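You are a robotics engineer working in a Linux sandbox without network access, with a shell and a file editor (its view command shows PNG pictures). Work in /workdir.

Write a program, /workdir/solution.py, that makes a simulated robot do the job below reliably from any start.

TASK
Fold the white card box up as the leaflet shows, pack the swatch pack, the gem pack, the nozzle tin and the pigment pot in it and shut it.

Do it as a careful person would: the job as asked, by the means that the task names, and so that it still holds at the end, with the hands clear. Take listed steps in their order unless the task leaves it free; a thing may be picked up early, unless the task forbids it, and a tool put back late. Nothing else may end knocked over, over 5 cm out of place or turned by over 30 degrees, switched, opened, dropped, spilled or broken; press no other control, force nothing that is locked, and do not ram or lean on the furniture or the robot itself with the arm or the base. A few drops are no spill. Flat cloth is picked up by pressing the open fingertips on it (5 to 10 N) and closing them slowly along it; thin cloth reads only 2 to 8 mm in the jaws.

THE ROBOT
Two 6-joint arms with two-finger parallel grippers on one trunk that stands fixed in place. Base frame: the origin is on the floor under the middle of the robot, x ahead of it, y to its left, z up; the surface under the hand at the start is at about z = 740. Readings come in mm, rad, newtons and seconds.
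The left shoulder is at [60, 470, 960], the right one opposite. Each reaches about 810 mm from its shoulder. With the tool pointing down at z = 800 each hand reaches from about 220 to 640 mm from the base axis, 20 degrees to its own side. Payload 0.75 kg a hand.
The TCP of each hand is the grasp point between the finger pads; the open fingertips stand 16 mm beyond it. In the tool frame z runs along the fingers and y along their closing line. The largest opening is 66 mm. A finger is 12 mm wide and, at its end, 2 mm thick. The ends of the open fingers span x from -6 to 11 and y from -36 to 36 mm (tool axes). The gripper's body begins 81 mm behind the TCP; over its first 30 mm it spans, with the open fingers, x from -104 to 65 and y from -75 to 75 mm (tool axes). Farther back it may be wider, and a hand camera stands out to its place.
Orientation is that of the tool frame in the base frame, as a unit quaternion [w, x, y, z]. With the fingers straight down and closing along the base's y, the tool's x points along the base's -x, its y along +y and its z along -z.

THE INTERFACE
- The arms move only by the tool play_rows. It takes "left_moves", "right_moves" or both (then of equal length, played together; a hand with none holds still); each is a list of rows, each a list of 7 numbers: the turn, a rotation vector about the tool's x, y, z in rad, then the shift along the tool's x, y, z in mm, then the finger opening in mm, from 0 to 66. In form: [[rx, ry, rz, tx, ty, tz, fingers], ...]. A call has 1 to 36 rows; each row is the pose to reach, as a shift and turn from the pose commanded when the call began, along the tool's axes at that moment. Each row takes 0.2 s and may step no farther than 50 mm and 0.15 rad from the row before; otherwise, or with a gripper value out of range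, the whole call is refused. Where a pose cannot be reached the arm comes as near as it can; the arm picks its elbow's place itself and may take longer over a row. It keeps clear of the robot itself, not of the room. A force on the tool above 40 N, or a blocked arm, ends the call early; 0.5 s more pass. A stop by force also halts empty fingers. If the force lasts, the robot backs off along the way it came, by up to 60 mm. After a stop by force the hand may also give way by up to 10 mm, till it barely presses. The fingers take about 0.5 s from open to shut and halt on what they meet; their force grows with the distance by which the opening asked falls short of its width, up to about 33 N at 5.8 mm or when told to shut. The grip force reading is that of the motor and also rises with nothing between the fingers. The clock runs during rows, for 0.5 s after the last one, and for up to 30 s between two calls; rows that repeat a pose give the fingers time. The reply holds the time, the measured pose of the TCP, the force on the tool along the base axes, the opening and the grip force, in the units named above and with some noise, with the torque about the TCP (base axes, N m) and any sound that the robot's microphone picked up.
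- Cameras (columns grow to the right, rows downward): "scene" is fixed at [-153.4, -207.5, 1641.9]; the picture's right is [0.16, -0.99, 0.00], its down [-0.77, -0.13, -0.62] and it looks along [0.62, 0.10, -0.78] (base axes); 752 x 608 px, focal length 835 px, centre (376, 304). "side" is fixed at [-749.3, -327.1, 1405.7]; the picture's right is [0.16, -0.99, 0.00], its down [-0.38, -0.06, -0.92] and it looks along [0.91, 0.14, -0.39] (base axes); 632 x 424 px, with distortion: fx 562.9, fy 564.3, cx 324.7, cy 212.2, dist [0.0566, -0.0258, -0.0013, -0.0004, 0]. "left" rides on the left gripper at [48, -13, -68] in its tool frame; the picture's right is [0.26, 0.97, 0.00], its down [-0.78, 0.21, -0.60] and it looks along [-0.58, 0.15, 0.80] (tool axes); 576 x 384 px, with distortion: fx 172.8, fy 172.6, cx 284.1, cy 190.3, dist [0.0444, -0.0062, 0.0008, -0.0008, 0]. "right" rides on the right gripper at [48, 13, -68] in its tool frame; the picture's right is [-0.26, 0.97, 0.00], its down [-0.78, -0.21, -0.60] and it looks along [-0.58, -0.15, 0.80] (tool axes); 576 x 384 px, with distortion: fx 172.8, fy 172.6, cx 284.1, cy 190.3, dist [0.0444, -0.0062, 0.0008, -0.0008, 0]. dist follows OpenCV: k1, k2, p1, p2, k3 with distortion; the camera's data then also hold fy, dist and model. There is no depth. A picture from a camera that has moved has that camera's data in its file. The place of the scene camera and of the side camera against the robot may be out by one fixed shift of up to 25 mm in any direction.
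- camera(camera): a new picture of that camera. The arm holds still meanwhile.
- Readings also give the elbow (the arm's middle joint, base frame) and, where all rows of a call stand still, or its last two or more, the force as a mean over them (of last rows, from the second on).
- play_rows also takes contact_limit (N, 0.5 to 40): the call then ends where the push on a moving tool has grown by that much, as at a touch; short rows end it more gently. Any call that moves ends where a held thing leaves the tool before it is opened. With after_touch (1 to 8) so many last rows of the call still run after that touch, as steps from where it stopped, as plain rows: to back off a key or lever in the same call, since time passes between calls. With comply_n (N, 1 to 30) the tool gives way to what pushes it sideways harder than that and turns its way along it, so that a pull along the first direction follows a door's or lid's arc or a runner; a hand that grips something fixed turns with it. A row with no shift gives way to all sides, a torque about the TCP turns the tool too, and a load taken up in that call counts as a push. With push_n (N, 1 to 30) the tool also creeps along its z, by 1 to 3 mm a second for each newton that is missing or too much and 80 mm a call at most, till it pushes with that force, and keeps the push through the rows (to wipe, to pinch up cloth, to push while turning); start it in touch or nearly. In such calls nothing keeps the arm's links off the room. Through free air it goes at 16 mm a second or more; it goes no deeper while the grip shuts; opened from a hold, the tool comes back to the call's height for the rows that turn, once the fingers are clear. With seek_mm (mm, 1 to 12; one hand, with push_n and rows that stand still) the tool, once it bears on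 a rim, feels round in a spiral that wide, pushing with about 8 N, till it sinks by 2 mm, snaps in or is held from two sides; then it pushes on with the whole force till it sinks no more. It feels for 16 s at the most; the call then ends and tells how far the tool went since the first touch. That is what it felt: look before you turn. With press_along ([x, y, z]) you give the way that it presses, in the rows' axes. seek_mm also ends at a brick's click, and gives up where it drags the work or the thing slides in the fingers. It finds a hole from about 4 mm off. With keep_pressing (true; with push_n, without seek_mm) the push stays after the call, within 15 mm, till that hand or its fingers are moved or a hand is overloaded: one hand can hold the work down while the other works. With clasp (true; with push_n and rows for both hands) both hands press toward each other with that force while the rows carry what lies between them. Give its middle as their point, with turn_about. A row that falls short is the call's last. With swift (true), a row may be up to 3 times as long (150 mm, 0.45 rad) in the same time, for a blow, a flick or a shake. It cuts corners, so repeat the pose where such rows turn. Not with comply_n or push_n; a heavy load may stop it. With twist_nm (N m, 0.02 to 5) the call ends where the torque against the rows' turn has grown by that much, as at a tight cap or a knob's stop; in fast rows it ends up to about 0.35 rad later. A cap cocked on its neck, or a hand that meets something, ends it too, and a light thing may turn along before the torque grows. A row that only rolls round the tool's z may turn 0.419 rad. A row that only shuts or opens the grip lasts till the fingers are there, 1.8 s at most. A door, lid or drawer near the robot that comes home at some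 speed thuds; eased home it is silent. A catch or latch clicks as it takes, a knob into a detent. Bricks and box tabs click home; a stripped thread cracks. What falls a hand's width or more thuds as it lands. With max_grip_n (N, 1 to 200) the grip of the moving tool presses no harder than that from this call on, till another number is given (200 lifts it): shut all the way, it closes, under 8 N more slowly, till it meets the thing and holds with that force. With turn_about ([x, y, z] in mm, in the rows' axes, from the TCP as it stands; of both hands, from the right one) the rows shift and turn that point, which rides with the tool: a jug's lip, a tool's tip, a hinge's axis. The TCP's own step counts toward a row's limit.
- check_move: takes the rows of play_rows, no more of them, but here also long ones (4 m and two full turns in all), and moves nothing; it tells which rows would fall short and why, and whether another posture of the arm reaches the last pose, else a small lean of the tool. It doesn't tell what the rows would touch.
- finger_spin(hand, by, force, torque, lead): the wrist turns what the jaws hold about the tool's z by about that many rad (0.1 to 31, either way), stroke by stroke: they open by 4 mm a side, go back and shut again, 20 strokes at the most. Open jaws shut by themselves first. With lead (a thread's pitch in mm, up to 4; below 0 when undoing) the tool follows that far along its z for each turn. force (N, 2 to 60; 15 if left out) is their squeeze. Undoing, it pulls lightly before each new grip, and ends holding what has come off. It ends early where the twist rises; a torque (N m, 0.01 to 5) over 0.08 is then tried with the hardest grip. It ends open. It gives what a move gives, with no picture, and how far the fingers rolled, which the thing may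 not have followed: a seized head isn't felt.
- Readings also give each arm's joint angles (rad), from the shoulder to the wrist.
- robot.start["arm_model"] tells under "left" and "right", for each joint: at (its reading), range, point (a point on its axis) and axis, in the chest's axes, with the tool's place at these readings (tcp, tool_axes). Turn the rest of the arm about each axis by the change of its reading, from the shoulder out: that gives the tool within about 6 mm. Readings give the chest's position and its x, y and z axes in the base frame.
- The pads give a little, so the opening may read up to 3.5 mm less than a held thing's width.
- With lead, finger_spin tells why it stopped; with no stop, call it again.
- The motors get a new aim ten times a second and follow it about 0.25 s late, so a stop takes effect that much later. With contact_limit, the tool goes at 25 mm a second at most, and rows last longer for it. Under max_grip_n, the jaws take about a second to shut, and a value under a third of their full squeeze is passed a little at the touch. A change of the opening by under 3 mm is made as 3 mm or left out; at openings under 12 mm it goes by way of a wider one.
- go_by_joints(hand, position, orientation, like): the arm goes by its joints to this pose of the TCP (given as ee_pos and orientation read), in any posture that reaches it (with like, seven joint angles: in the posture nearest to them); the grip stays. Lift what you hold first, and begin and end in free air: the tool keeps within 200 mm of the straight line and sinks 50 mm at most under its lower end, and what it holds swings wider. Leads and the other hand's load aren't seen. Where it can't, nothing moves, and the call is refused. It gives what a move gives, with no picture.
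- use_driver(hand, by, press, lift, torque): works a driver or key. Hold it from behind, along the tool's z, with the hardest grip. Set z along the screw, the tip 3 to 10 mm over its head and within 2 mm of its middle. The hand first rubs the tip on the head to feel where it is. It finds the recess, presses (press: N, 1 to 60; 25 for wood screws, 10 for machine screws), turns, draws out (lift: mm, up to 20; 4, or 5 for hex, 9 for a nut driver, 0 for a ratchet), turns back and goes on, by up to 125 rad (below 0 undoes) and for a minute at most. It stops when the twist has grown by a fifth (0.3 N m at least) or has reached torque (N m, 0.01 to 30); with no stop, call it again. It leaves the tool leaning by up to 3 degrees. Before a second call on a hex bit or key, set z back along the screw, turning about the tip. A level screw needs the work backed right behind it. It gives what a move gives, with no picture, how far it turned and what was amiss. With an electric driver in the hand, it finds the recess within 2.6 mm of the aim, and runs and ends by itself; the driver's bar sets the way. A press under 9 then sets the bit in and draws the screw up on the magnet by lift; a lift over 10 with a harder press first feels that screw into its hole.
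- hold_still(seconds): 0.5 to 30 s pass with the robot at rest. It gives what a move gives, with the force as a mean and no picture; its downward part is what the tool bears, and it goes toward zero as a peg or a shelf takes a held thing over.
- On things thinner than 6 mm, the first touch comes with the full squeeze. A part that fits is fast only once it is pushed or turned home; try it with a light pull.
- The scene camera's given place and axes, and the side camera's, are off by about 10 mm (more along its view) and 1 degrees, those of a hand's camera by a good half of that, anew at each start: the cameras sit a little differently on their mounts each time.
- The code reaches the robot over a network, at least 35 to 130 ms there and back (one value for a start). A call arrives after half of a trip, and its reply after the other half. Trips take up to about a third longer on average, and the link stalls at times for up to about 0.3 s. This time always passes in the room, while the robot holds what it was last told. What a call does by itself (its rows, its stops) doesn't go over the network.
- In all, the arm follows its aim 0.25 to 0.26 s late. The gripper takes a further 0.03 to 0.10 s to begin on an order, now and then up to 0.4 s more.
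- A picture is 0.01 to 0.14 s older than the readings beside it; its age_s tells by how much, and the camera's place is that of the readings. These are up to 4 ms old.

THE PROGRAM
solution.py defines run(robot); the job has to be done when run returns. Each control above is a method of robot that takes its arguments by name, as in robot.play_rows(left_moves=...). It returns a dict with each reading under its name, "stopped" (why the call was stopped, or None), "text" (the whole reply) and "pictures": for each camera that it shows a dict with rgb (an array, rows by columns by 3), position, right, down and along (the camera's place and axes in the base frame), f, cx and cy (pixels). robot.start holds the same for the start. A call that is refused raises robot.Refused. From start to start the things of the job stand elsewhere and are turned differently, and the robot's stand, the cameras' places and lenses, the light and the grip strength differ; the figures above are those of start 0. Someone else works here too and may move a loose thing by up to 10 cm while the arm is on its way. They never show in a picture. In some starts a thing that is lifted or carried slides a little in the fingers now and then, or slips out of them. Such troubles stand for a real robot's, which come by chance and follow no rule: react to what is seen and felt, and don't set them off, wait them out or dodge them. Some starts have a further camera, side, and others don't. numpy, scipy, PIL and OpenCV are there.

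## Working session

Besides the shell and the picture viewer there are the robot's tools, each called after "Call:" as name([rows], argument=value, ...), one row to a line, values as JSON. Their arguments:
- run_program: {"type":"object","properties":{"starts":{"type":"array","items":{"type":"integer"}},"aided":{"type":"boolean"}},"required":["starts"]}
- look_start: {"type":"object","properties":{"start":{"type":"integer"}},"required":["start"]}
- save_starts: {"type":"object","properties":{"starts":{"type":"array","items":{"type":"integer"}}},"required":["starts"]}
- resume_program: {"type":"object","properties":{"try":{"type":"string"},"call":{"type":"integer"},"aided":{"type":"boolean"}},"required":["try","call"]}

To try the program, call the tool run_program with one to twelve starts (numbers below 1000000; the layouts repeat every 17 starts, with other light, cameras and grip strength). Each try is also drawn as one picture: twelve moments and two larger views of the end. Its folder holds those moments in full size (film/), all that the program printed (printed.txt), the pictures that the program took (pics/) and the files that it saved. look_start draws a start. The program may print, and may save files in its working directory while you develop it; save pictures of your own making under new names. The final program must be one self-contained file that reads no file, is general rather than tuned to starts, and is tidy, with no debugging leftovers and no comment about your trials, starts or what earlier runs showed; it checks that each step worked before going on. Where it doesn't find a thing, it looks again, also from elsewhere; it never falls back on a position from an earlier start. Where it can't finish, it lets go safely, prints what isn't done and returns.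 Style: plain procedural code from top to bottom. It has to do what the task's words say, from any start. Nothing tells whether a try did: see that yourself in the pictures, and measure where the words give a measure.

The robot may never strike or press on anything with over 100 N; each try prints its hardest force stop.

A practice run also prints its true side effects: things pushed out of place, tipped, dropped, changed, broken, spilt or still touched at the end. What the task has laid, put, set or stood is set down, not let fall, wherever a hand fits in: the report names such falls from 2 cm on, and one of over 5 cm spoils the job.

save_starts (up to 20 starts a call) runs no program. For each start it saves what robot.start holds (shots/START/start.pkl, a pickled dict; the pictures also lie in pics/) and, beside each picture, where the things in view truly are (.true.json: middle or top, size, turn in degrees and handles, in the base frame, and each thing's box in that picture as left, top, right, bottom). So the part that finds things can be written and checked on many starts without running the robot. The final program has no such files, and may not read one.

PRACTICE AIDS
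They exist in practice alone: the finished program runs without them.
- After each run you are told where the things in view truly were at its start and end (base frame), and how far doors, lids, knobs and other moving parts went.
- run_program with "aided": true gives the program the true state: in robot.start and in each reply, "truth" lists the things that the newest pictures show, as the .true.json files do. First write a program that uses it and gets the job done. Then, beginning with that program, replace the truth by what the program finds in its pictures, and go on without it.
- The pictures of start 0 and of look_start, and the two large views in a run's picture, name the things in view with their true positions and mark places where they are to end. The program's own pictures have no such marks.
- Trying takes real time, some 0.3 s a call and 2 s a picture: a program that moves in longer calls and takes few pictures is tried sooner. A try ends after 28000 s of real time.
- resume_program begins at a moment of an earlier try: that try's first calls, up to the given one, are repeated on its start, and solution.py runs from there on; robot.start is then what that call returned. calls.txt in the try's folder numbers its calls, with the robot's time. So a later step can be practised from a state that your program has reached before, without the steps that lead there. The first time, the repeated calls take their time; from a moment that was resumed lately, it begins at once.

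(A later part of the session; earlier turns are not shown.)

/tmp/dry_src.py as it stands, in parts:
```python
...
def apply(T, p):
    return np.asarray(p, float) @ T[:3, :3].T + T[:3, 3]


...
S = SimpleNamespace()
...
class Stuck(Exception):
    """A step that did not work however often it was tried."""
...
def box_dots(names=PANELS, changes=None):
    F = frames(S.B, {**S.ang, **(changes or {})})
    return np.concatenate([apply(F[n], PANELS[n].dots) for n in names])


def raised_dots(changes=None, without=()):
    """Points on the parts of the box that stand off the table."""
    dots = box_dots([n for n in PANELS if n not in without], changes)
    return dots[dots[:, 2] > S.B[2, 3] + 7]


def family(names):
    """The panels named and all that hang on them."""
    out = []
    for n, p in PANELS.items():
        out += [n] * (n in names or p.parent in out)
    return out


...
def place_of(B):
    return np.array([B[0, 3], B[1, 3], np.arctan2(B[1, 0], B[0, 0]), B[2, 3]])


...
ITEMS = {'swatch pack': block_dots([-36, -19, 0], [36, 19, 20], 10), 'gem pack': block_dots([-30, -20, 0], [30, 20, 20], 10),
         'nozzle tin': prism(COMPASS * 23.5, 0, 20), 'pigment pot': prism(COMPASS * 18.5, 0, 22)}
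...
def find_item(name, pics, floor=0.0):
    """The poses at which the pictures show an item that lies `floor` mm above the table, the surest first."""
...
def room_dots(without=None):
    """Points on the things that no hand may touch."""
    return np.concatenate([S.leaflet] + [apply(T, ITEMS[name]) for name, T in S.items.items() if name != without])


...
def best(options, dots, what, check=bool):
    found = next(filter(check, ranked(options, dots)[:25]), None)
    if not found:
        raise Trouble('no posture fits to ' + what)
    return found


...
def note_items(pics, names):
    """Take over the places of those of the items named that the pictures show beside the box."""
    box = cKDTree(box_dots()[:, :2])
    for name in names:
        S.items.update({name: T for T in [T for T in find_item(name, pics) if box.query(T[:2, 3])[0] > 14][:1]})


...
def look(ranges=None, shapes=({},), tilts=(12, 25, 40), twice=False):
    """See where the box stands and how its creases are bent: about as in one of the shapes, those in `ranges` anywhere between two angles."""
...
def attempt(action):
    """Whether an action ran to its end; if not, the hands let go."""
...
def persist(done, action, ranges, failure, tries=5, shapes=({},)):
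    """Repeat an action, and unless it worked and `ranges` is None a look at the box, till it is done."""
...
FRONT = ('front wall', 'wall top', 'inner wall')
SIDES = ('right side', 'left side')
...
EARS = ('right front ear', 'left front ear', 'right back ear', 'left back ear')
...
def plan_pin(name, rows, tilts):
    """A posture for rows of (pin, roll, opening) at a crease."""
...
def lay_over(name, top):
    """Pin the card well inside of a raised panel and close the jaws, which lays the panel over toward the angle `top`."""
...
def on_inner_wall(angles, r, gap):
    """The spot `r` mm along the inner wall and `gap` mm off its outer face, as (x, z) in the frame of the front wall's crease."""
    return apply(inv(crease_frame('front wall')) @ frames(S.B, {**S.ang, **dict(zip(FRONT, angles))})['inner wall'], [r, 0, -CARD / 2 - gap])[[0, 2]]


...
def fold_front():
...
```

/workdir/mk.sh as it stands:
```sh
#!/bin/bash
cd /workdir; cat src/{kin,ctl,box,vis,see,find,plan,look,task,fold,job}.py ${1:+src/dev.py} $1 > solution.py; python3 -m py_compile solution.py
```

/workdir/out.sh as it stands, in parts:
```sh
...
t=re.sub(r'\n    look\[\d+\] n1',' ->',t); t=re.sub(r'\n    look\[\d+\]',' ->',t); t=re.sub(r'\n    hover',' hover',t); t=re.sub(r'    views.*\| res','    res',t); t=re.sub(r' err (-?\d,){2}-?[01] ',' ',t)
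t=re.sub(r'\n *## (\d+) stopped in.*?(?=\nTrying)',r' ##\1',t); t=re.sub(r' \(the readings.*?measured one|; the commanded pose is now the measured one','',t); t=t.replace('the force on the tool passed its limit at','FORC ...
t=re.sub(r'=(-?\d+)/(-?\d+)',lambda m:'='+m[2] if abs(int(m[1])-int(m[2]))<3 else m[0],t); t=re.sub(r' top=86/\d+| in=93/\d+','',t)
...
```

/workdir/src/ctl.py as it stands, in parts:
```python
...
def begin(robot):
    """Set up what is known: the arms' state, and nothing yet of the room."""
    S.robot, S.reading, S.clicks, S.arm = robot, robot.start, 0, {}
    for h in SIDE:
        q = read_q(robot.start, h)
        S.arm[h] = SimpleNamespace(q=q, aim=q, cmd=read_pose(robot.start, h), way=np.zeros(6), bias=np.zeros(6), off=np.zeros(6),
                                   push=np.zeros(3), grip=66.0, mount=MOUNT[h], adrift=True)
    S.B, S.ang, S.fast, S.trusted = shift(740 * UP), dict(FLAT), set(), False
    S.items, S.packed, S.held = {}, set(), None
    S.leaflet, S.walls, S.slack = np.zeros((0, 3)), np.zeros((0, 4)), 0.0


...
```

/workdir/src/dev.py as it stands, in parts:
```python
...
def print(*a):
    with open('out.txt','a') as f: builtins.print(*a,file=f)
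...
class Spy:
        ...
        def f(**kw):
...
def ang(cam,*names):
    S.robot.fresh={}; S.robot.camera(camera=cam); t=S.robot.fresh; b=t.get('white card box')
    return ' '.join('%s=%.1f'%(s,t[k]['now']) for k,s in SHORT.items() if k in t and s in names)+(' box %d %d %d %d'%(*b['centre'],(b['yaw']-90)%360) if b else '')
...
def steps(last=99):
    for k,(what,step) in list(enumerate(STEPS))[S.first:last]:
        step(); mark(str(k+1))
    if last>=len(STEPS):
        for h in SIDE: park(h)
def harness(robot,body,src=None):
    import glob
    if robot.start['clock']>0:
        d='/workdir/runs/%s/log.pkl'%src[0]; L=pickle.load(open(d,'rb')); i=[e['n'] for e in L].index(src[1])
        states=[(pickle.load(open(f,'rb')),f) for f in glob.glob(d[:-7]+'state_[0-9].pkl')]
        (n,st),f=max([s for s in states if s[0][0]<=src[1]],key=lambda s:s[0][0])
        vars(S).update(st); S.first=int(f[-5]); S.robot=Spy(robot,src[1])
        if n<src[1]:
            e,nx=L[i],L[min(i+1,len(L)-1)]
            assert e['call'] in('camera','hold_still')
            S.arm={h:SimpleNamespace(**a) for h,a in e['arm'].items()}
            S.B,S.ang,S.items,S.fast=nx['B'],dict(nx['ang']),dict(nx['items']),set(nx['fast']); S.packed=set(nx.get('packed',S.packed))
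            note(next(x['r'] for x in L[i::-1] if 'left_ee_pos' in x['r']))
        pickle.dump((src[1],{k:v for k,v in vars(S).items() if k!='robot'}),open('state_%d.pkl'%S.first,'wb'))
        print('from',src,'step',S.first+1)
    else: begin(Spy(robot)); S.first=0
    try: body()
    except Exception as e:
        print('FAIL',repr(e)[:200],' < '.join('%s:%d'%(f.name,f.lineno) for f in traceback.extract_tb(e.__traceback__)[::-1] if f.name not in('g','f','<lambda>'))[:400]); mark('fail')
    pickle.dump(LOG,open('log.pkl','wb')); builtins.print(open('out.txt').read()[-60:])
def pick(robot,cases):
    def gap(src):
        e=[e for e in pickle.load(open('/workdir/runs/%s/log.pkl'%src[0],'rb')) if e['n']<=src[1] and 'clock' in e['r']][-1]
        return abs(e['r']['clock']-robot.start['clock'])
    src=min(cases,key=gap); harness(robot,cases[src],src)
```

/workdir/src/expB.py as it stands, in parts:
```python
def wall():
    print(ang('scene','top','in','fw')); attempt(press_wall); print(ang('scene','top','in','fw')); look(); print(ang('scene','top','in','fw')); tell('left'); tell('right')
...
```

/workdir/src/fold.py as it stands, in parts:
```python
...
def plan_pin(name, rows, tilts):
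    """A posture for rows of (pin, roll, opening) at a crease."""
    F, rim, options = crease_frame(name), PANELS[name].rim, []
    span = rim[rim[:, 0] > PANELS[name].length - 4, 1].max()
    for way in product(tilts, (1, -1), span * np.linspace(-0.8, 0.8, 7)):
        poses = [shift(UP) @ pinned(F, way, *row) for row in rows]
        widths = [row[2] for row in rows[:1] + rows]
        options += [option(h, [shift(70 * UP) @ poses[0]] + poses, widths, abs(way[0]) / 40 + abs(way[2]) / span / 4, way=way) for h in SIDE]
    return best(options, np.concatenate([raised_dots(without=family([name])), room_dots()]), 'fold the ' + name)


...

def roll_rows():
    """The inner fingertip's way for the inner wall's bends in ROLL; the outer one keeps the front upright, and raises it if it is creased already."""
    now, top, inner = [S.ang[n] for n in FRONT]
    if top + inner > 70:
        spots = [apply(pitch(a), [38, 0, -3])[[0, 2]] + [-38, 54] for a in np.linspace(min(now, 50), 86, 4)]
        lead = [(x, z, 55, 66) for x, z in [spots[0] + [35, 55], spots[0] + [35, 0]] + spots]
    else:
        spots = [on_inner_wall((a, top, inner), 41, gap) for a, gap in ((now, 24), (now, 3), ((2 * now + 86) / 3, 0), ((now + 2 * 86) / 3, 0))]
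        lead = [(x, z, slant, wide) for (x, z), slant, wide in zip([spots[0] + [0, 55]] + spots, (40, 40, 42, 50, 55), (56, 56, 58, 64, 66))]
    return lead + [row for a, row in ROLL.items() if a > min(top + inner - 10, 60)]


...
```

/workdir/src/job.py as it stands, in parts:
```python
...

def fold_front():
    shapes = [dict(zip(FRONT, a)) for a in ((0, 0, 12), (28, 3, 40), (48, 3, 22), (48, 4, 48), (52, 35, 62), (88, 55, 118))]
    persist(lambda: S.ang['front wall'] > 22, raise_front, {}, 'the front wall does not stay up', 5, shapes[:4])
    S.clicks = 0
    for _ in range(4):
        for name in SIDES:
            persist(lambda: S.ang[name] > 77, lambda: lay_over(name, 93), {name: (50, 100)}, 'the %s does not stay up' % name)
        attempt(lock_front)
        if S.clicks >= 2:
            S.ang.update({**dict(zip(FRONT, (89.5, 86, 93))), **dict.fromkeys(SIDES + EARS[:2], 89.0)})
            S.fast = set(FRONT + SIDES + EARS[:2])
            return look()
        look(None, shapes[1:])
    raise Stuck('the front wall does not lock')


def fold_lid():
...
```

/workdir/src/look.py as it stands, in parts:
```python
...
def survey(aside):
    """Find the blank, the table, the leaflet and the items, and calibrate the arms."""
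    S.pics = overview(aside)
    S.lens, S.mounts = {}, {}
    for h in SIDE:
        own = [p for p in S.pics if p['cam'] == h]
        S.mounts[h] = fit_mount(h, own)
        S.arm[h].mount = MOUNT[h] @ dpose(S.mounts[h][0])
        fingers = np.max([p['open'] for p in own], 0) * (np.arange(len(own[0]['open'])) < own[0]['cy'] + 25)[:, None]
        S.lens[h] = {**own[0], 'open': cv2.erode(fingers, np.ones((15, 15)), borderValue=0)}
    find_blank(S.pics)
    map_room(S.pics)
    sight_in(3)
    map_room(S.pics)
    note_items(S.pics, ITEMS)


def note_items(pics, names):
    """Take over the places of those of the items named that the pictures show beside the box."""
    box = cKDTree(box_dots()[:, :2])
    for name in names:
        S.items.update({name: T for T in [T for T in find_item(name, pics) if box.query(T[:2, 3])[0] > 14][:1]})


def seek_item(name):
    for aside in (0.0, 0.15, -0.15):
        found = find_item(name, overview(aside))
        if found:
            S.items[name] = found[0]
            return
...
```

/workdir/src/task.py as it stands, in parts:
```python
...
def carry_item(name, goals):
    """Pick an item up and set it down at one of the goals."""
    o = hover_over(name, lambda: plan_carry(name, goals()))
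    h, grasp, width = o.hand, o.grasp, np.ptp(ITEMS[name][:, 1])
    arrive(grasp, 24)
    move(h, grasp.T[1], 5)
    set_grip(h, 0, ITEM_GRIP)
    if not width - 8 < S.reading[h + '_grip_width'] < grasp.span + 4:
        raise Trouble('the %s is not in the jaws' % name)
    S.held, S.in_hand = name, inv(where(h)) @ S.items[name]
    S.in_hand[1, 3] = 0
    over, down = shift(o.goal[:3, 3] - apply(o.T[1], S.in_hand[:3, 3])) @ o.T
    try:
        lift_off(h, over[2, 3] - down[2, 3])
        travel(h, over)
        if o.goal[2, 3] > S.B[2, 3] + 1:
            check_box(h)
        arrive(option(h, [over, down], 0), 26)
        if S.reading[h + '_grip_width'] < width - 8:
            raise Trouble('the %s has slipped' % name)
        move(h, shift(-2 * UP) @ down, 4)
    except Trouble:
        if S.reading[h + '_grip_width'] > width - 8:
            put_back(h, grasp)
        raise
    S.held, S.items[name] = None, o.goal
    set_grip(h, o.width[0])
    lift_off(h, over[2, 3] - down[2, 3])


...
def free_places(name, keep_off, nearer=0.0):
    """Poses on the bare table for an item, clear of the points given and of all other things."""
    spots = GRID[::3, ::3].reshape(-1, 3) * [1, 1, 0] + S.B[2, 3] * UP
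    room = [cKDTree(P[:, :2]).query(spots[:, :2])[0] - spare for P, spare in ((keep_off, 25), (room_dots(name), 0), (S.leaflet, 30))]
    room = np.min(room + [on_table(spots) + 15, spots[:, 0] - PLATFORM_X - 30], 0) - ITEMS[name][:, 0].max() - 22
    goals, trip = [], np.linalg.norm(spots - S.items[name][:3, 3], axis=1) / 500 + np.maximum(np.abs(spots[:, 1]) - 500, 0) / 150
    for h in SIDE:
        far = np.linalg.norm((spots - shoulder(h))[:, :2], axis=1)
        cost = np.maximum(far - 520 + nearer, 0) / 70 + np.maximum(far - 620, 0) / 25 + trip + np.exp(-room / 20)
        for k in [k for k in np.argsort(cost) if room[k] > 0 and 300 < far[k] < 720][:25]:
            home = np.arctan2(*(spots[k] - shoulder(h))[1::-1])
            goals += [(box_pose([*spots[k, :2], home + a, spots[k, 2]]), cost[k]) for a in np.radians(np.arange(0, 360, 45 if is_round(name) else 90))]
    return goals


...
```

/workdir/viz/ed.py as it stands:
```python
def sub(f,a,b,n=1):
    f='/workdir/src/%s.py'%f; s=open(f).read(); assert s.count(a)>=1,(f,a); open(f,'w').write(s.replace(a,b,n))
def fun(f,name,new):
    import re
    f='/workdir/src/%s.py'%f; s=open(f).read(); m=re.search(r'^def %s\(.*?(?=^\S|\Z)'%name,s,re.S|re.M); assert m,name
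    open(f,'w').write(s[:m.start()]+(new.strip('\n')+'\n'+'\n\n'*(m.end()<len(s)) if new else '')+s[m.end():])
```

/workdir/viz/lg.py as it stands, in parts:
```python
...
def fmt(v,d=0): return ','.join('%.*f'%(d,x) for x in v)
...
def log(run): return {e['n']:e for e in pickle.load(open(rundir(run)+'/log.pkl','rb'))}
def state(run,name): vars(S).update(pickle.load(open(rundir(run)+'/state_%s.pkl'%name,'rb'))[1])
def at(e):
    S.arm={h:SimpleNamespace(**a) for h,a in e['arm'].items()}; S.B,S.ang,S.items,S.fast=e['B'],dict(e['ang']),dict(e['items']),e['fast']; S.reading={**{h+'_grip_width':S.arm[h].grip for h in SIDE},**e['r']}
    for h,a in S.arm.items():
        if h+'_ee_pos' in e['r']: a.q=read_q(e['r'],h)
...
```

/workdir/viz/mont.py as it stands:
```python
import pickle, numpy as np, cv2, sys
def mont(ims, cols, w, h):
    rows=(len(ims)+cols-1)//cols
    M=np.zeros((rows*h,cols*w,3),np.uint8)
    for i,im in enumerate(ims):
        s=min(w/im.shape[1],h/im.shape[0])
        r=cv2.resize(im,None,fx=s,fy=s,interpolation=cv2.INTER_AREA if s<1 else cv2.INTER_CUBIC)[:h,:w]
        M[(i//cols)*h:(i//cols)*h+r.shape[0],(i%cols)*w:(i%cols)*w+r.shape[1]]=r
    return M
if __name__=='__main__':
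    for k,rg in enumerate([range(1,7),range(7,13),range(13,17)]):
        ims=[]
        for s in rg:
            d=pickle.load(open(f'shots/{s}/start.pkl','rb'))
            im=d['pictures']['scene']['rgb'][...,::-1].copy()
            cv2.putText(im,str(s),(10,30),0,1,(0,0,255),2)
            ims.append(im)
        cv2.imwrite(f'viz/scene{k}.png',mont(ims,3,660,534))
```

```bash
cd /workdir && cat > /tmp/e2.py <<'EOF'
exec(open('/workdir/viz/ed.py').read())
fun('look','note_items','''def note_items(pics, names):
    """Take over the places of those of the items named that the pictures show beside the box and not far from where they lay."""
    box = cKDTree(box_dots()[:, :2])
    for name in names:
        for T in find_item(name, pics):
            gone = np.linalg.norm((T - S.items.get(name, T))[:2, 3])
            if box.query(T[:2, 3])[0] > 14 and gone < 135:
                if gone > 25:
                    S.former[name] = S.items[name]
                S.items[name] = T
                break
''')
sub('ctl',"S.items, S.packed, S.held = {}, set(), None","S.items, S.former, S.packed, S.held = {}, {}, set(), None")
sub('task',"""    room = [cKDTree(P[:, :2]).query(spots[:, :2])[0] - spare for P, spare in ((keep_off, 25), (room_dots(name), 0), (S.leaflet, 30))]
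""","""    things = np.concatenate([room_dots(name)] + [apply(T, ITEMS[n]) for n, T in S.former.items() if n != name])
    room = [cKDTree(P[:, :2]).query(spots[:, :2])[0] - spare for P, spare in ((keep_off, 25), (things, 0), (S.leaflet, 30))]
""")
sub('task','clear of the points given and of all other things."""','clear of the points given and of all other things, also of where these last lay."""')
sub('task',"""    S.in_hand[1, 3] = 0
""","""    S.in_hand[1, 3] = 0
    S.former.pop(name, None)
""")
sub('fold',"""    return best(options, np.concatenate([raised_dots(without=family([name])), room_dots()]), 'fold the ' + name)
""","""    level = [n for n in family([name]) if n == name or S.ang[n] < 45]
    return best(options, np.concatenate([raised_dots(without=level), room_dots()]), 'fold the ' + name)
""")
sub('fold','''def roll_rows():''','''def front_stands():
    """Whether the front is high enough for the jaws to come down behind the inner wall."""
    return on_inner_wall([S.ang[n] for n in FRONT], 41, 24)[1] > 48


def roll_rows():''')
fun('job','fold_front','''def fold_front():
    shapes = [dict(zip(FRONT, a)) for a in ((0, 0, 12), (28, 3, 40), (48, 3, 22), (48, 4, 48), (52, 35, 62), (88, 55, 118))]
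    S.clicks = 0
    for _ in range(6):
        persist(front_stands, raise_front, {}, 'the front wall does not stay up', 5, shapes[:4])
        for name in SIDES:
            persist(lambda: S.ang[name] > 77, lambda: lay_over(name, 93), {name: (50, 100)}, 'the %s does not stay up' % name, 5, [{}, {'front wall': 20}])
        if front_stands():
            attempt(lock_front)
            if S.clicks >= 2:
                S.ang.update({**dict(zip(FRONT, (89.5, 86, 93))), **dict.fromkeys(SIDES + EARS[:2], 89.0)})
                S.fast = set(FRONT + SIDES + EARS[:2])
                return look()
            look(None, shapes[1:])
    raise Stuck('the front wall does not lock')
''')
sub('dev',"vars(S).update(st); S.first=int(f[-5])","S.former={}; vars(S).update(st); S.first=int(f[-5])")
EOF
python3 /tmp/e2.py; cat > viz/layplan.py <<'EOF'
import sys; sys.path.insert(0,'/workdir/viz'); runs=sys.argv[1:]; sys.argv=sys.argv[:1]
from lg import *
class Got(Exception): pass
def pin_down(name,rows,tilts,force=0):
    o=plan_pin(name,rows,tilts); raise Got('%s way %s m %s'%(o.hand[0],fmt(o.way),fmt(o.margins)))
for d in sorted(sum([glob.glob('/workdir/runs/%s*'%r) for r in runs],[])):
    run=d.split('/')[-1]; L=log(run)
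    try: state(run,'4')
    except Exception: continue
    S.former={}
    for n in sorted(L):
        e=L[n]
        if e['call']=='camera' and 'check_box' in e['by'] and 'lock_front' in e['by']:
            at(e); print(run,n,'front z %.0f'%on_inner_wall([S.ang[k] for k in FRONT],41,24)[1],fmt([S.ang[k] for k in FRONT]),end=' ')
            for name in SIDES:
                at(e); S.ang[name]=70
                try: lay_over(name,93)
                except (Got,Trouble) as t: print('|',name[0],t,end=' ')
            print(fmt(place_of(S.B)[:3]*[1,1,57.3]))
EOF
python3 viz/layplan.py 075 078 | cut -c1-170
```

```text
075_start12 516 front z 72 52,-4,16 Traceback (most recent call last):
  File "/workdir/viz/layplan.py", line 17, in <module>
    try: lay_over(name,93)
         ~~~~~~~~^^^^^^^^^
  File "<string>", line 1579, in lay_over
  File "<string>", line 1542, in pin_down
  File "<string>", line 1199, in press
  File "<string>", line 1063, in travel
  File "<string>", line 342, in swing
  File "<string>", line 263, in play
AttributeError: 'types.SimpleNamespace' object has no attribute 'robot'
```

```bash
cd /workdir && sed -i "s/^for d in sorted(sum/lay_over.__globals__['pin_down']=pin_down\nfor d in sorted(sum/" viz/layplan.py && python3 viz/layplan.py 075 078 | cut -c1-170 | awk '!s[$1]++ || /start45/'
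```

```text
075_start12 516 front z 72 52,-4,16 | r r way 0,-1,20 m 56,64,59,23 | l r way 10,1,-39 m 32,67,99,16 401,-11,86
075_start35 434 front z 72 54,-17,27 | r l way 0,-1,20 m 49,64,56,23 | l r way 10,1,-39 m 21,67,99,17 402,27,78
075_start36 371 front z 56 42,-8,19 | r r way 0,-1,20 m 71,64,67,22 | l l way 0,-1,39 m 6,64,99,23 403,-16,105
075_start37 412 front z 74 54,-12,22 | r r way 0,-1,20 m 54,64,74,22 | l r way 20,1,0 m 21,51,99,19 416,-13,86
075_start38 475 front z 69 47,-20,40 | r r way 0,-1,20 m 67,64,77,24 | l r way 20,1,0 m 21,51,99,20 416,-25,90
075_start40 473 front z 73 52,-17,31 | r r way 0,-1,20 m 66,64,42,23 | l r way 10,1,-39 m 28,67,99,16 382,0,92
075_start41 404 front z 73 53,-22,34 | r r way 0,-1,20 m 60,64,58,23 | l r way 10,1,-39 m 32,67,99,16 401,-10,86
075_start42 433 front z 72 49,-2,20 | r r way 0,-1,20 m 49,64,56,23 | l r way 10,1,-39 m 31,67,99,16 399,-9,87
075_start43 433 front z 74 54,-18,30 | r r way 0,-1,20 m 50,64,83,23 | l r way 20,1,0 m 12,51,99,21 425,-10,86
078_start44 478 front z 73 52,-5,18 | r r way 0,-1,20 m 43,64,81,24 | l r way 10,1,-39 m 27,67,99,17 427,-13,79
078_start45 483 front z 27 22,-6,21 | r l way 0,1,-20 m 44,64,38,26 | l l way 0,-1,39 m 20,64,99,23 383,3,97
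078_start45 505 front z 27 22,-8,25 | r l way 0,1,-20 m 46,64,39,25 | l l way 0,-1,39 m 19,64,99,23 383,4,96
078_start45 529 front z 33 28,-6,18 | r l way 0,1,-20 m 46,64,38,25 | l l way 0,-1,39 m 19,64,99,23 382,4,96
078_start45 552 front z 39 32,-8,18 | r l way 0,1,-20 m 47,64,40,25 | l l way 0,-1,39 m 19,64,99,21 384,4,96
078_start46 528 front z 72 52,-5,16 | r r way 0,-1,20 m 54,64,59,23 | l r way 10,1,-39 m 31,67,99,16 402,-8,86
078_start47 520 front z 75 53,-3,17 | r r way 0,-1,20 m 42,64,82,21 | l l way -10,1,39 m 10,54,99,1 422,6,95
078_start48 448 front z 76 52,-6,24 | r r way 0,-1,20 m 52,64,55,22 | l r way 20,1,0 m 18,51,99,21 396,8,88
078_start49 373 front z 74 46,-9,36 | r r way 0,-1,20 m 67,64,47,21 | l l way 0,-1,39 m 23,64,99,11 385,3,100
078_start50 411 front z 72 51,-5,17 | r r way 0,-1,20 m 56,64,56,23 | l r way 0,1,-39 m 12,64,99,22 398,-17,88
078_start52 596 front z 72 56,-20,26 | r l way 0,-1,20 m 67,64,35,23 | l l way 0,-1,39 m 24,64,99,10 380,37,82
078_start53 388 front z 76 49,0,22 | r r way 0,-1,20 m 63,64,81,22 | l r way 20,1,-20 m 4,51,99,8 419,-17,101
078_start54 417 front z 74 53,-9,22 | r r way 0,-1,20 m 44,64,52,23 | l r way 0,1,-39 m 14,64,99,23 395,-10,85
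078_start55 511 front z 78 53,-0,19 | r r way 0,-1,20 m 64,64,75,23 | l r way 20,1,0 m 24,51,99,20 415,-25,90
078_start56 495 front z 73 54,-14,25 | r r way 0,-1,20 m 40,64,35,23 | l r way 0,1,-39 m 21,64,99,23 379,-6,85
```

```bash
cd /workdir; cat > src/expB.py <<'EOF'
def run(robot): pick(robot,{('078_start45',445):lambda: steps(5),('078_start45',462):lambda: steps(5)})
EOF
./mk.sh src/expB.py
```

```text
(no output)
```

Call:
resume_program(try="078_start45", call=462, aided=true)

```text
start 45: the program ran to its end; ended at 1205 s after 100 calls; force stops 0; side effects: none; picture: runs/079_start45/film.png
truly, at the start (base frame, mm): white card box middle [367.0, -51.0, 741.0], turned -150.0 degrees; swatch pack middle [354.0, 200.0, 750.0], turned 178.0 degrees; white card box inside top [368.0, -52.0, 743.0], turned -150.0 degrees; gem pack middle [484.0, 227.0, 750.0], turned -104.0 degrees; nozzle tin middle [512.0, 113.0, 750.0], turned -154.0 degrees; pigment pot middle [242.0, 354.0, 751.0], turned 68.0 degrees; white card box front wall middle [315.0, 39.0, 741.0], turned to -0.0 degrees (shut 90.0, open 0.0); white card box right side middle [269.0, -108.0, 741.0], turned to -0.0 degrees (shut 90.0, open 0.0); white card box back wall middle [419.0, -140.0, 741.0], turned to -0.0 degrees (shut 90.0, open 0.0); white card box wall top middle [300.0, 64.0, 741.0], turned to -0.0 degrees (shut 90.0, open 0.0); white card box left side middle [465.0, 7.0, 741.0], turned to -0.0 degrees (shut 90.0, open 0.0); white card box right front ear middle [218.0, -19.0, 741.0], turned to -0.0 degrees (shut 90.0, open 0.0); white card box right back ear middle [321.0, -196.0, 741.0], turned to 0.0 degrees (shut 90.0, open 0.0); white card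 box inner wall middle [285.0, 90.0, 741.0], turned to -0.0 degrees (shut 90.0, open 0.0); white card box left front ear middle [413.0, 95.0, 741.0], turned to -0.0 degrees (shut 90.0, open 0.0); white card box left back ear middle [516.0, -82.0, 741.0], turned to 0.0 degrees (shut 90.0, open 0.0)
truly, at the end (base frame, mm): white card box middle [381.0, 9.0, 742.0], turned -174.0 degrees; swatch pack middle [375.0, 332.0, 750.0], turned 65.0 degrees; white card box inside top [381.0, 7.0, 743.0], turned -174.0 degrees; gem pack middle [520.0, 402.0, 750.0], turned -99.0 degrees; nozzle tin middle [470.0, 307.0, 750.0], turned 67.0 degrees; pigment pot middle [242.0, 354.0, 751.0], turned 68.0 degrees; white card box right back ear middle [331.0, -71.0, 768.0], turned to 89.3 degrees (shut 90.0, open 0.0); white card box left back ear middle [446.0, -58.0, 768.0], turned to 90.3 degrees (shut 90.0, open 0.0); white card box back wall middle [392.0, -94.0, 741.0], turned to -0.0 degrees (shut 90.0, open 0.0); white card box lid middle [402.0, -192.0, 741.0], turned to -0.0 degrees (shut 90.0, open 0.0); white card box right side middle [294.0, -1.0, 768.0], turned to 89.1 degrees (shut 90.0, open 0.0); white card box left side middle [467.0, 18.0, 768.0], turned to 89.1 degrees (shut 90.0, open 0.0); white card box wall top middle [373.0, 82.0, 795.0], turned to 84.3 degrees (shut 90.0, open 0.0); white card box right lid wing middle [301.0, -206.0, 742.0], turned to 0.1 degrees (shut 90.0, open 0.0); white card box left lid wing middle [504.0, -184.0, 742.0], turned to 0.5 degrees (shut 90.0, open 0.0); white card box inner wall middle [374.0, 78.0, 769.0], turned to 94.8 degrees (shut 90.0, open 0.0)
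truly, parts that move: white card box front wall turns from 90 (shut) to 0 (open) degrees: -0 at the start, -0.1 to 96.2 on the way, 89.5 at the end; white card box right side turns from 90 (shut) to 0 (open) degrees: -0 at the start, -0 to 142.5 on the way, 89.1 at the end; white card box back wall turns from 90 (shut) to 0 (open) degrees: -0 at the start, -0.4 to 0.2 on the way, -0 at the end; white card box wall top turns from 90 (shut) to 0 (open) degrees: -0 at the start, -0 to 85.8 on the way, 84.3 at the end; white card box left side turns from 90 (shut) to 0 (open) degrees: -0 at the start, -0 to 139.6 on the way, 89.1 at the end; white card box right front ear turns from 90 (shut) to 0 (open) degrees: -0 at the start, -17.1 to 153.1 on the way, 89.6 at the end; white card box right back ear turns from 90 (shut) to 0 (open) degrees: 0 at the start, -17.1 to 157.4 on the way, 89.3 at the end; white card box inner wall turns from 90 (shut) to 0 (open) degrees: -0 at the start, -0 to 122.4 on the way, 94.8 at the end
0 S+=89/89 S-=89/89 top=86/84 in=93/95
== 5 call 562 t 1205
```

Call:
resume_program(try="078_start45", call=445, aided=true)

```text
start 45: the program ran to its end; ended at 1087 s after 70 calls; force stops 0; side effects: none; picture: runs/080_start45/film.png
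truly, at the start (base frame, mm): white card box middle [367.0, -51.0, 741.0], turned -150.0 degrees; swatch pack middle [354.0, 200.0, 750.0], turned 178.0 degrees; white card box inside top [368.0, -52.0, 743.0], turned -150.0 degrees; gem pack middle [484.0, 227.0, 750.0], turned -104.0 degrees; nozzle tin middle [512.0, 113.0, 750.0], turned -154.0 degrees; pigment pot middle [242.0, 354.0, 751.0], turned 68.0 degrees; white card box front wall middle [315.0, 39.0, 741.0], turned to -0.0 degrees (shut 90.0, open 0.0); white card box right side middle [269.0, -108.0, 741.0], turned to -0.0 degrees (shut 90.0, open 0.0); white card box back wall middle [419.0, -140.0, 741.0], turned to -0.0 degrees (shut 90.0, open 0.0); white card box wall top middle [300.0, 64.0, 741.0], turned to -0.0 degrees (shut 90.0, open 0.0); white card box left side middle [465.0, 7.0, 741.0], turned to -0.0 degrees (shut 90.0, open 0.0); white card box right front ear middle [218.0, -19.0, 741.0], turned to -0.0 degrees (shut 90.0, open 0.0); white card box right back ear middle [321.0, -196.0, 741.0], turned to 0.0 degrees (shut 90.0, open 0.0); white card box inner wall middle [285.0, 90.0, 741.0], turned to -0.0 degrees (shut 90.0, open 0.0); white card box left front ear middle [413.0, 95.0, 741.0], turned to -0.0 degrees (shut 90.0, open 0.0); white card box left back ear middle [516.0, -82.0, 741.0], turned to 0.0 degrees (shut 90.0, open 0.0)
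truly, at the end (base frame, mm): white card box middle [395.0, 11.0, 742.0], turned -176.0 degrees; swatch pack middle [375.0, 332.0, 750.0], turned 65.0 degrees; white card box inside top [395.0, 9.0, 743.0], turned -176.0 degrees; gem pack middle [520.0, 402.0, 750.0], turned -99.0 degrees; nozzle tin middle [470.0, 307.0, 750.0], turned 67.0 degrees; pigment pot middle [242.0, 354.0, 751.0], turned 68.0 degrees; white card box right back ear middle [343.0, -67.0, 769.0], turned to 89.4 degrees (shut 90.0, open 0.0); white card box left back ear middle [458.0, -58.0, 769.0], turned to 90.2 degrees (shut 90.0, open 0.0); white card box back wall middle [403.0, -92.0, 742.0], turned to -0.2 degrees (shut 90.0, open 0.0); white card box right side middle [308.0, 4.0, 768.0], turned to 89.0 degrees (shut 90.0, open 0.0); white card box lid middle [410.0, -190.0, 741.0], turned to 0.2 degrees (shut 90.0, open 0.0); white card box wall top middle [389.0, 84.0, 795.0], turned to 81.9 degrees (shut 90.0, open 0.0); white card box left side middle [482.0, 17.0, 768.0], turned to 89.0 degrees (shut 90.0, open 0.0); white card box right lid wing middle [309.0, -201.0, 742.0], turned to 0.1 degrees (shut 90.0, open 0.0); white card box left lid wing middle [513.0, -185.0, 742.0], turned to 0.5 degrees (shut 90.0, open 0.0); white card box inner wall middle [390.0, 80.0, 769.0], turned to 97.2 degrees (shut 90.0, open 0.0)
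truly, parts that move: white card box front wall turns from 90 (shut) to 0 (open) degrees: -0 at the start, -0.1 to 96.2 on the way, 89.5 at the end; white card box right side turns from 90 (shut) to 0 (open) degrees: -0 at the start, -0 to 142.5 on the way, 89 at the end; white card box back wall turns from 90 (shut) to 0 (open) degrees: -0 at the start, -0.2 to 0.2 on the way, -0.2 at the end; white card box wall top turns from 90 (shut) to 0 (open) degrees: -0 at the start, -0 to 83.4 on the way, 81.9 at the end; white card box left side turns from 90 (shut) to 0 (open) degrees: -0 at the start, -0 to 139.6 on the way, 89 at the end; white card box right front ear turns from 90 (shut) to 0 (open) degrees: -0 at the start, -17.1 to 153.1 on the way, 89.6 at the end; white card box right back ear turns from 90 (shut) to 0 (open) degrees: 0 at the start, -17.1 to 157.4 on the way, 89.4 at the end; white card box inner wall turns from 90 (shut) to 0 (open) degrees: -0 at the start, -0 to 123.7 on the way, 97.2 at the end
1 S+=89/89 S-=89/89 top=86/82 in=93/97
== 5 call 515 t 1087
```

```bash
cd /workdir && for r in 079 080; do ./out.sh $r | cut -c1-1500; done
```

```text
##### 079_start45
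from ('078_start45', 462) step 5 [462] lay_over S- 93 -> n2 384,4,97 S+=84 S-=80 F+=87 F-=74 B+=89 B-=90 fw=25/21 [480] raise_front -> n2 386,7,97 S-=77 F-=90 fw=52/49 top=-6/1 in=11/14 [501] lay_over S- 93 -> n2 384,4,97 S-=80 top=-8/1 [518] lock_front  #549 click -> 384,4,96 S+=89 S-=89 top=84 in=95
S6@562

##### 080_start45
from ('078_start45', 445) step 5 [445] lay_over S- 93 -> n2 397,5,95 S+=84 S-=80 F+=84/87 F-=90 B+=89 B-=90 fw=54/51 top=-5/1 in=14 [463] lock_front  #502 click -> 398,6,95 S+=89 S-=89
S6@515
```

```bash
cd /workdir; grep -E 'Trying|While' runs/078_*/out.txt | grep -v start45 | sed 's/runs.078_//; s/.out.txt:Trying again//; s/(the readings.*//' | cut -c1-150; ./out.sh 078_start52 0 | cut -c1-1300;  ./out.sh 078_start47 0 | cut -c1-1100
```

```text
start44: the box is not where it was
start44: the inner wall does not go down past the ears
start47: the jaws have lost the edge of the right side
start47: stopped in row 1 (left hand): the force on the tool passed its limit at 40 N 
start49: the jaws have lost the edge of the left lid wing
start50: stopped in row 1 (right hand): the force on the tool passed its limit at 40 N 
start52: the swatch pack is not in the jaws
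start52: the jaws have lost the edge of the right side
start52: the jaws have lost the edge of the right side
start52: the jaws have lost the edge of the left side
start52: stopped in row 2 (right hand): the force on the tool passed its limit at 41 N 
start52: the jaws have lost the edge of the inner wall
start52: the jaws have lost the edge of the left lid wing
start54: the nozzle tin is not in the jaws
start55: something is in the way of the right hand
start55: the jaws have lost the edge of the right lid wing
start56: the jaws have lost the edge of the right side
start56: the jaws have lost the edge of the left side
start56: the jaws have lost the edge of the right lid wing
start56: the jaws have lost the edge of the left lid wing
##### 078_start52
S2@32 [32] slide_leg  [32] carry_item swatch pack hover l ['-5,-0:0'] to 548,278,739 !! the swatch pack is not in the jaws -> 294,-124,32  [49] carry_item swatch pack [52] seek_item swatch pack [52] overview hover l ['-3,-2:-2'] to 572,278,739 [82] carry_item pigment pot hover l ['-5,-0'] to 620,374,739 -> 350,-47,36  [113] slide_leg -> 405,17,70  [135] slide_leg  [135] carry_item nozzle tin hover l ['-5,0'] to 644,278,739 -> 404,18,78 
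 res 0.4,1.1,1.0,1.8,0.7,1.1,1.3,1.2,0.6,1.3,1.8,2.3,0.6,1.3,0.9,1.0 z739.1
S3@190 [190] nip_up S+ 3 !! the jaws have lost the edge of the right side -> n2 397,25,80 S+=2 [213] nip_up S+ 3 !! the jaws have lost the edge of the right side -> n2 389,31,81 S+=3/6 [236] nip_up S+ 3 #259 stopped (left hand): FORCE 40 N (the readings are from -> n2 389,30,80 S+=69 [268] lay_over S+ 155 -> n2 395,28,80 S+=78 [285] lay_over S+ 160 -> n2 404,24,80 S+=82 [302] nip_up S- 3 !! the jaws have lost the edge of the left side -> n2 409,21,80 S-=0 [327] nip_up S- 3 ##350 !! row 2 (right hand): FORCE 41 N -> n2 403,24,79 S-=63 [358] lay_over S- 155 -> n2 399,27,79 S-=79 [373] lay_over S- 160 -> n2 385,25,80 S-=80 [391] lay_over S- 165 -> n2 375,25,82 S-=84
S5@497 [497] raise_front  [497] nip_up in 1 32 !! the jaws have lost the edge of the inner wall -> n2 377,37,82  [520] raise_front  [520] nip_up in 1 32 -> 378,36,81 -> n2 381,40,81 top=-15/1 in=32/13 [560] lay_over S+ 93 -> n2 383,36,81 S+=83 fw=56/52 top=-18/1 in=29/13 [577] lay_over S- 93 -> n2 380,37,82 S-=84 top=-20/1 in=26/13 [594] lock_front  #630 click -> 382,38,82 S+=89 S-=89 top=84 in=95
S6@643 [643] nip_up W+ 3 [643] slide_leg -> 409,33,81 fw=90 -> n2 409,37,82 W+=63 [698] lay_over W+ 162 -> n2 415,40,82 W+=88 [714] nip_up W- 3 !! the jaws have lost the edge of the left lid wing -> n2 415,35,83 W-=6/9 [738] nip_up W- 3 -> n2 414,36,83 W-=68 [768] lay_over W- 162 -> n2 409,38,81 W-=81 [783] lay_over W- 167 -> n2 406,40,81 W-=95 [798] nip_up flap 3 -> n2 408,41,80 flap=63 [827] raise_lid  [827] slide_leg -> 403,21,81 -> n2 404,21,80 bw=22 [865] press_wall 
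##### 078_start47
S3@80 [80] nip_up S+ 3 !! the jaws have lost the edge of the right side -> n2 400,4,94 S+=-0/4 [104] nip_up S+ 3 ##125 !! row 1 (left hand): FORCE 40 N -> n2 409,4,93 S+=35 [133] nip_up S+ 2 -> n2 406,0,92 S+=75 [155] lay_over S+ 155 -> n2 414,-2,92 S+=80 [172] lay_over S+ 160 -> n2 424,-5,91 S+=81 [190] nip_up S- 3 [190] slide_leg -> 416,5,97  #234 stopped (left hand): FORCE 42 N (the readings are from -> n2 415,4,99 S-=67 [242] lay_over S- 155 -> n2 408,1,100 S-=76 [257] lay_over S- 160 -> n3 396,-3,102 S-=79 [274] lay_over S- 165 -> n2 381,-9,104 S-=80 [289] lay_over S- 170 -> n2 370,-13,106 S-=84
```

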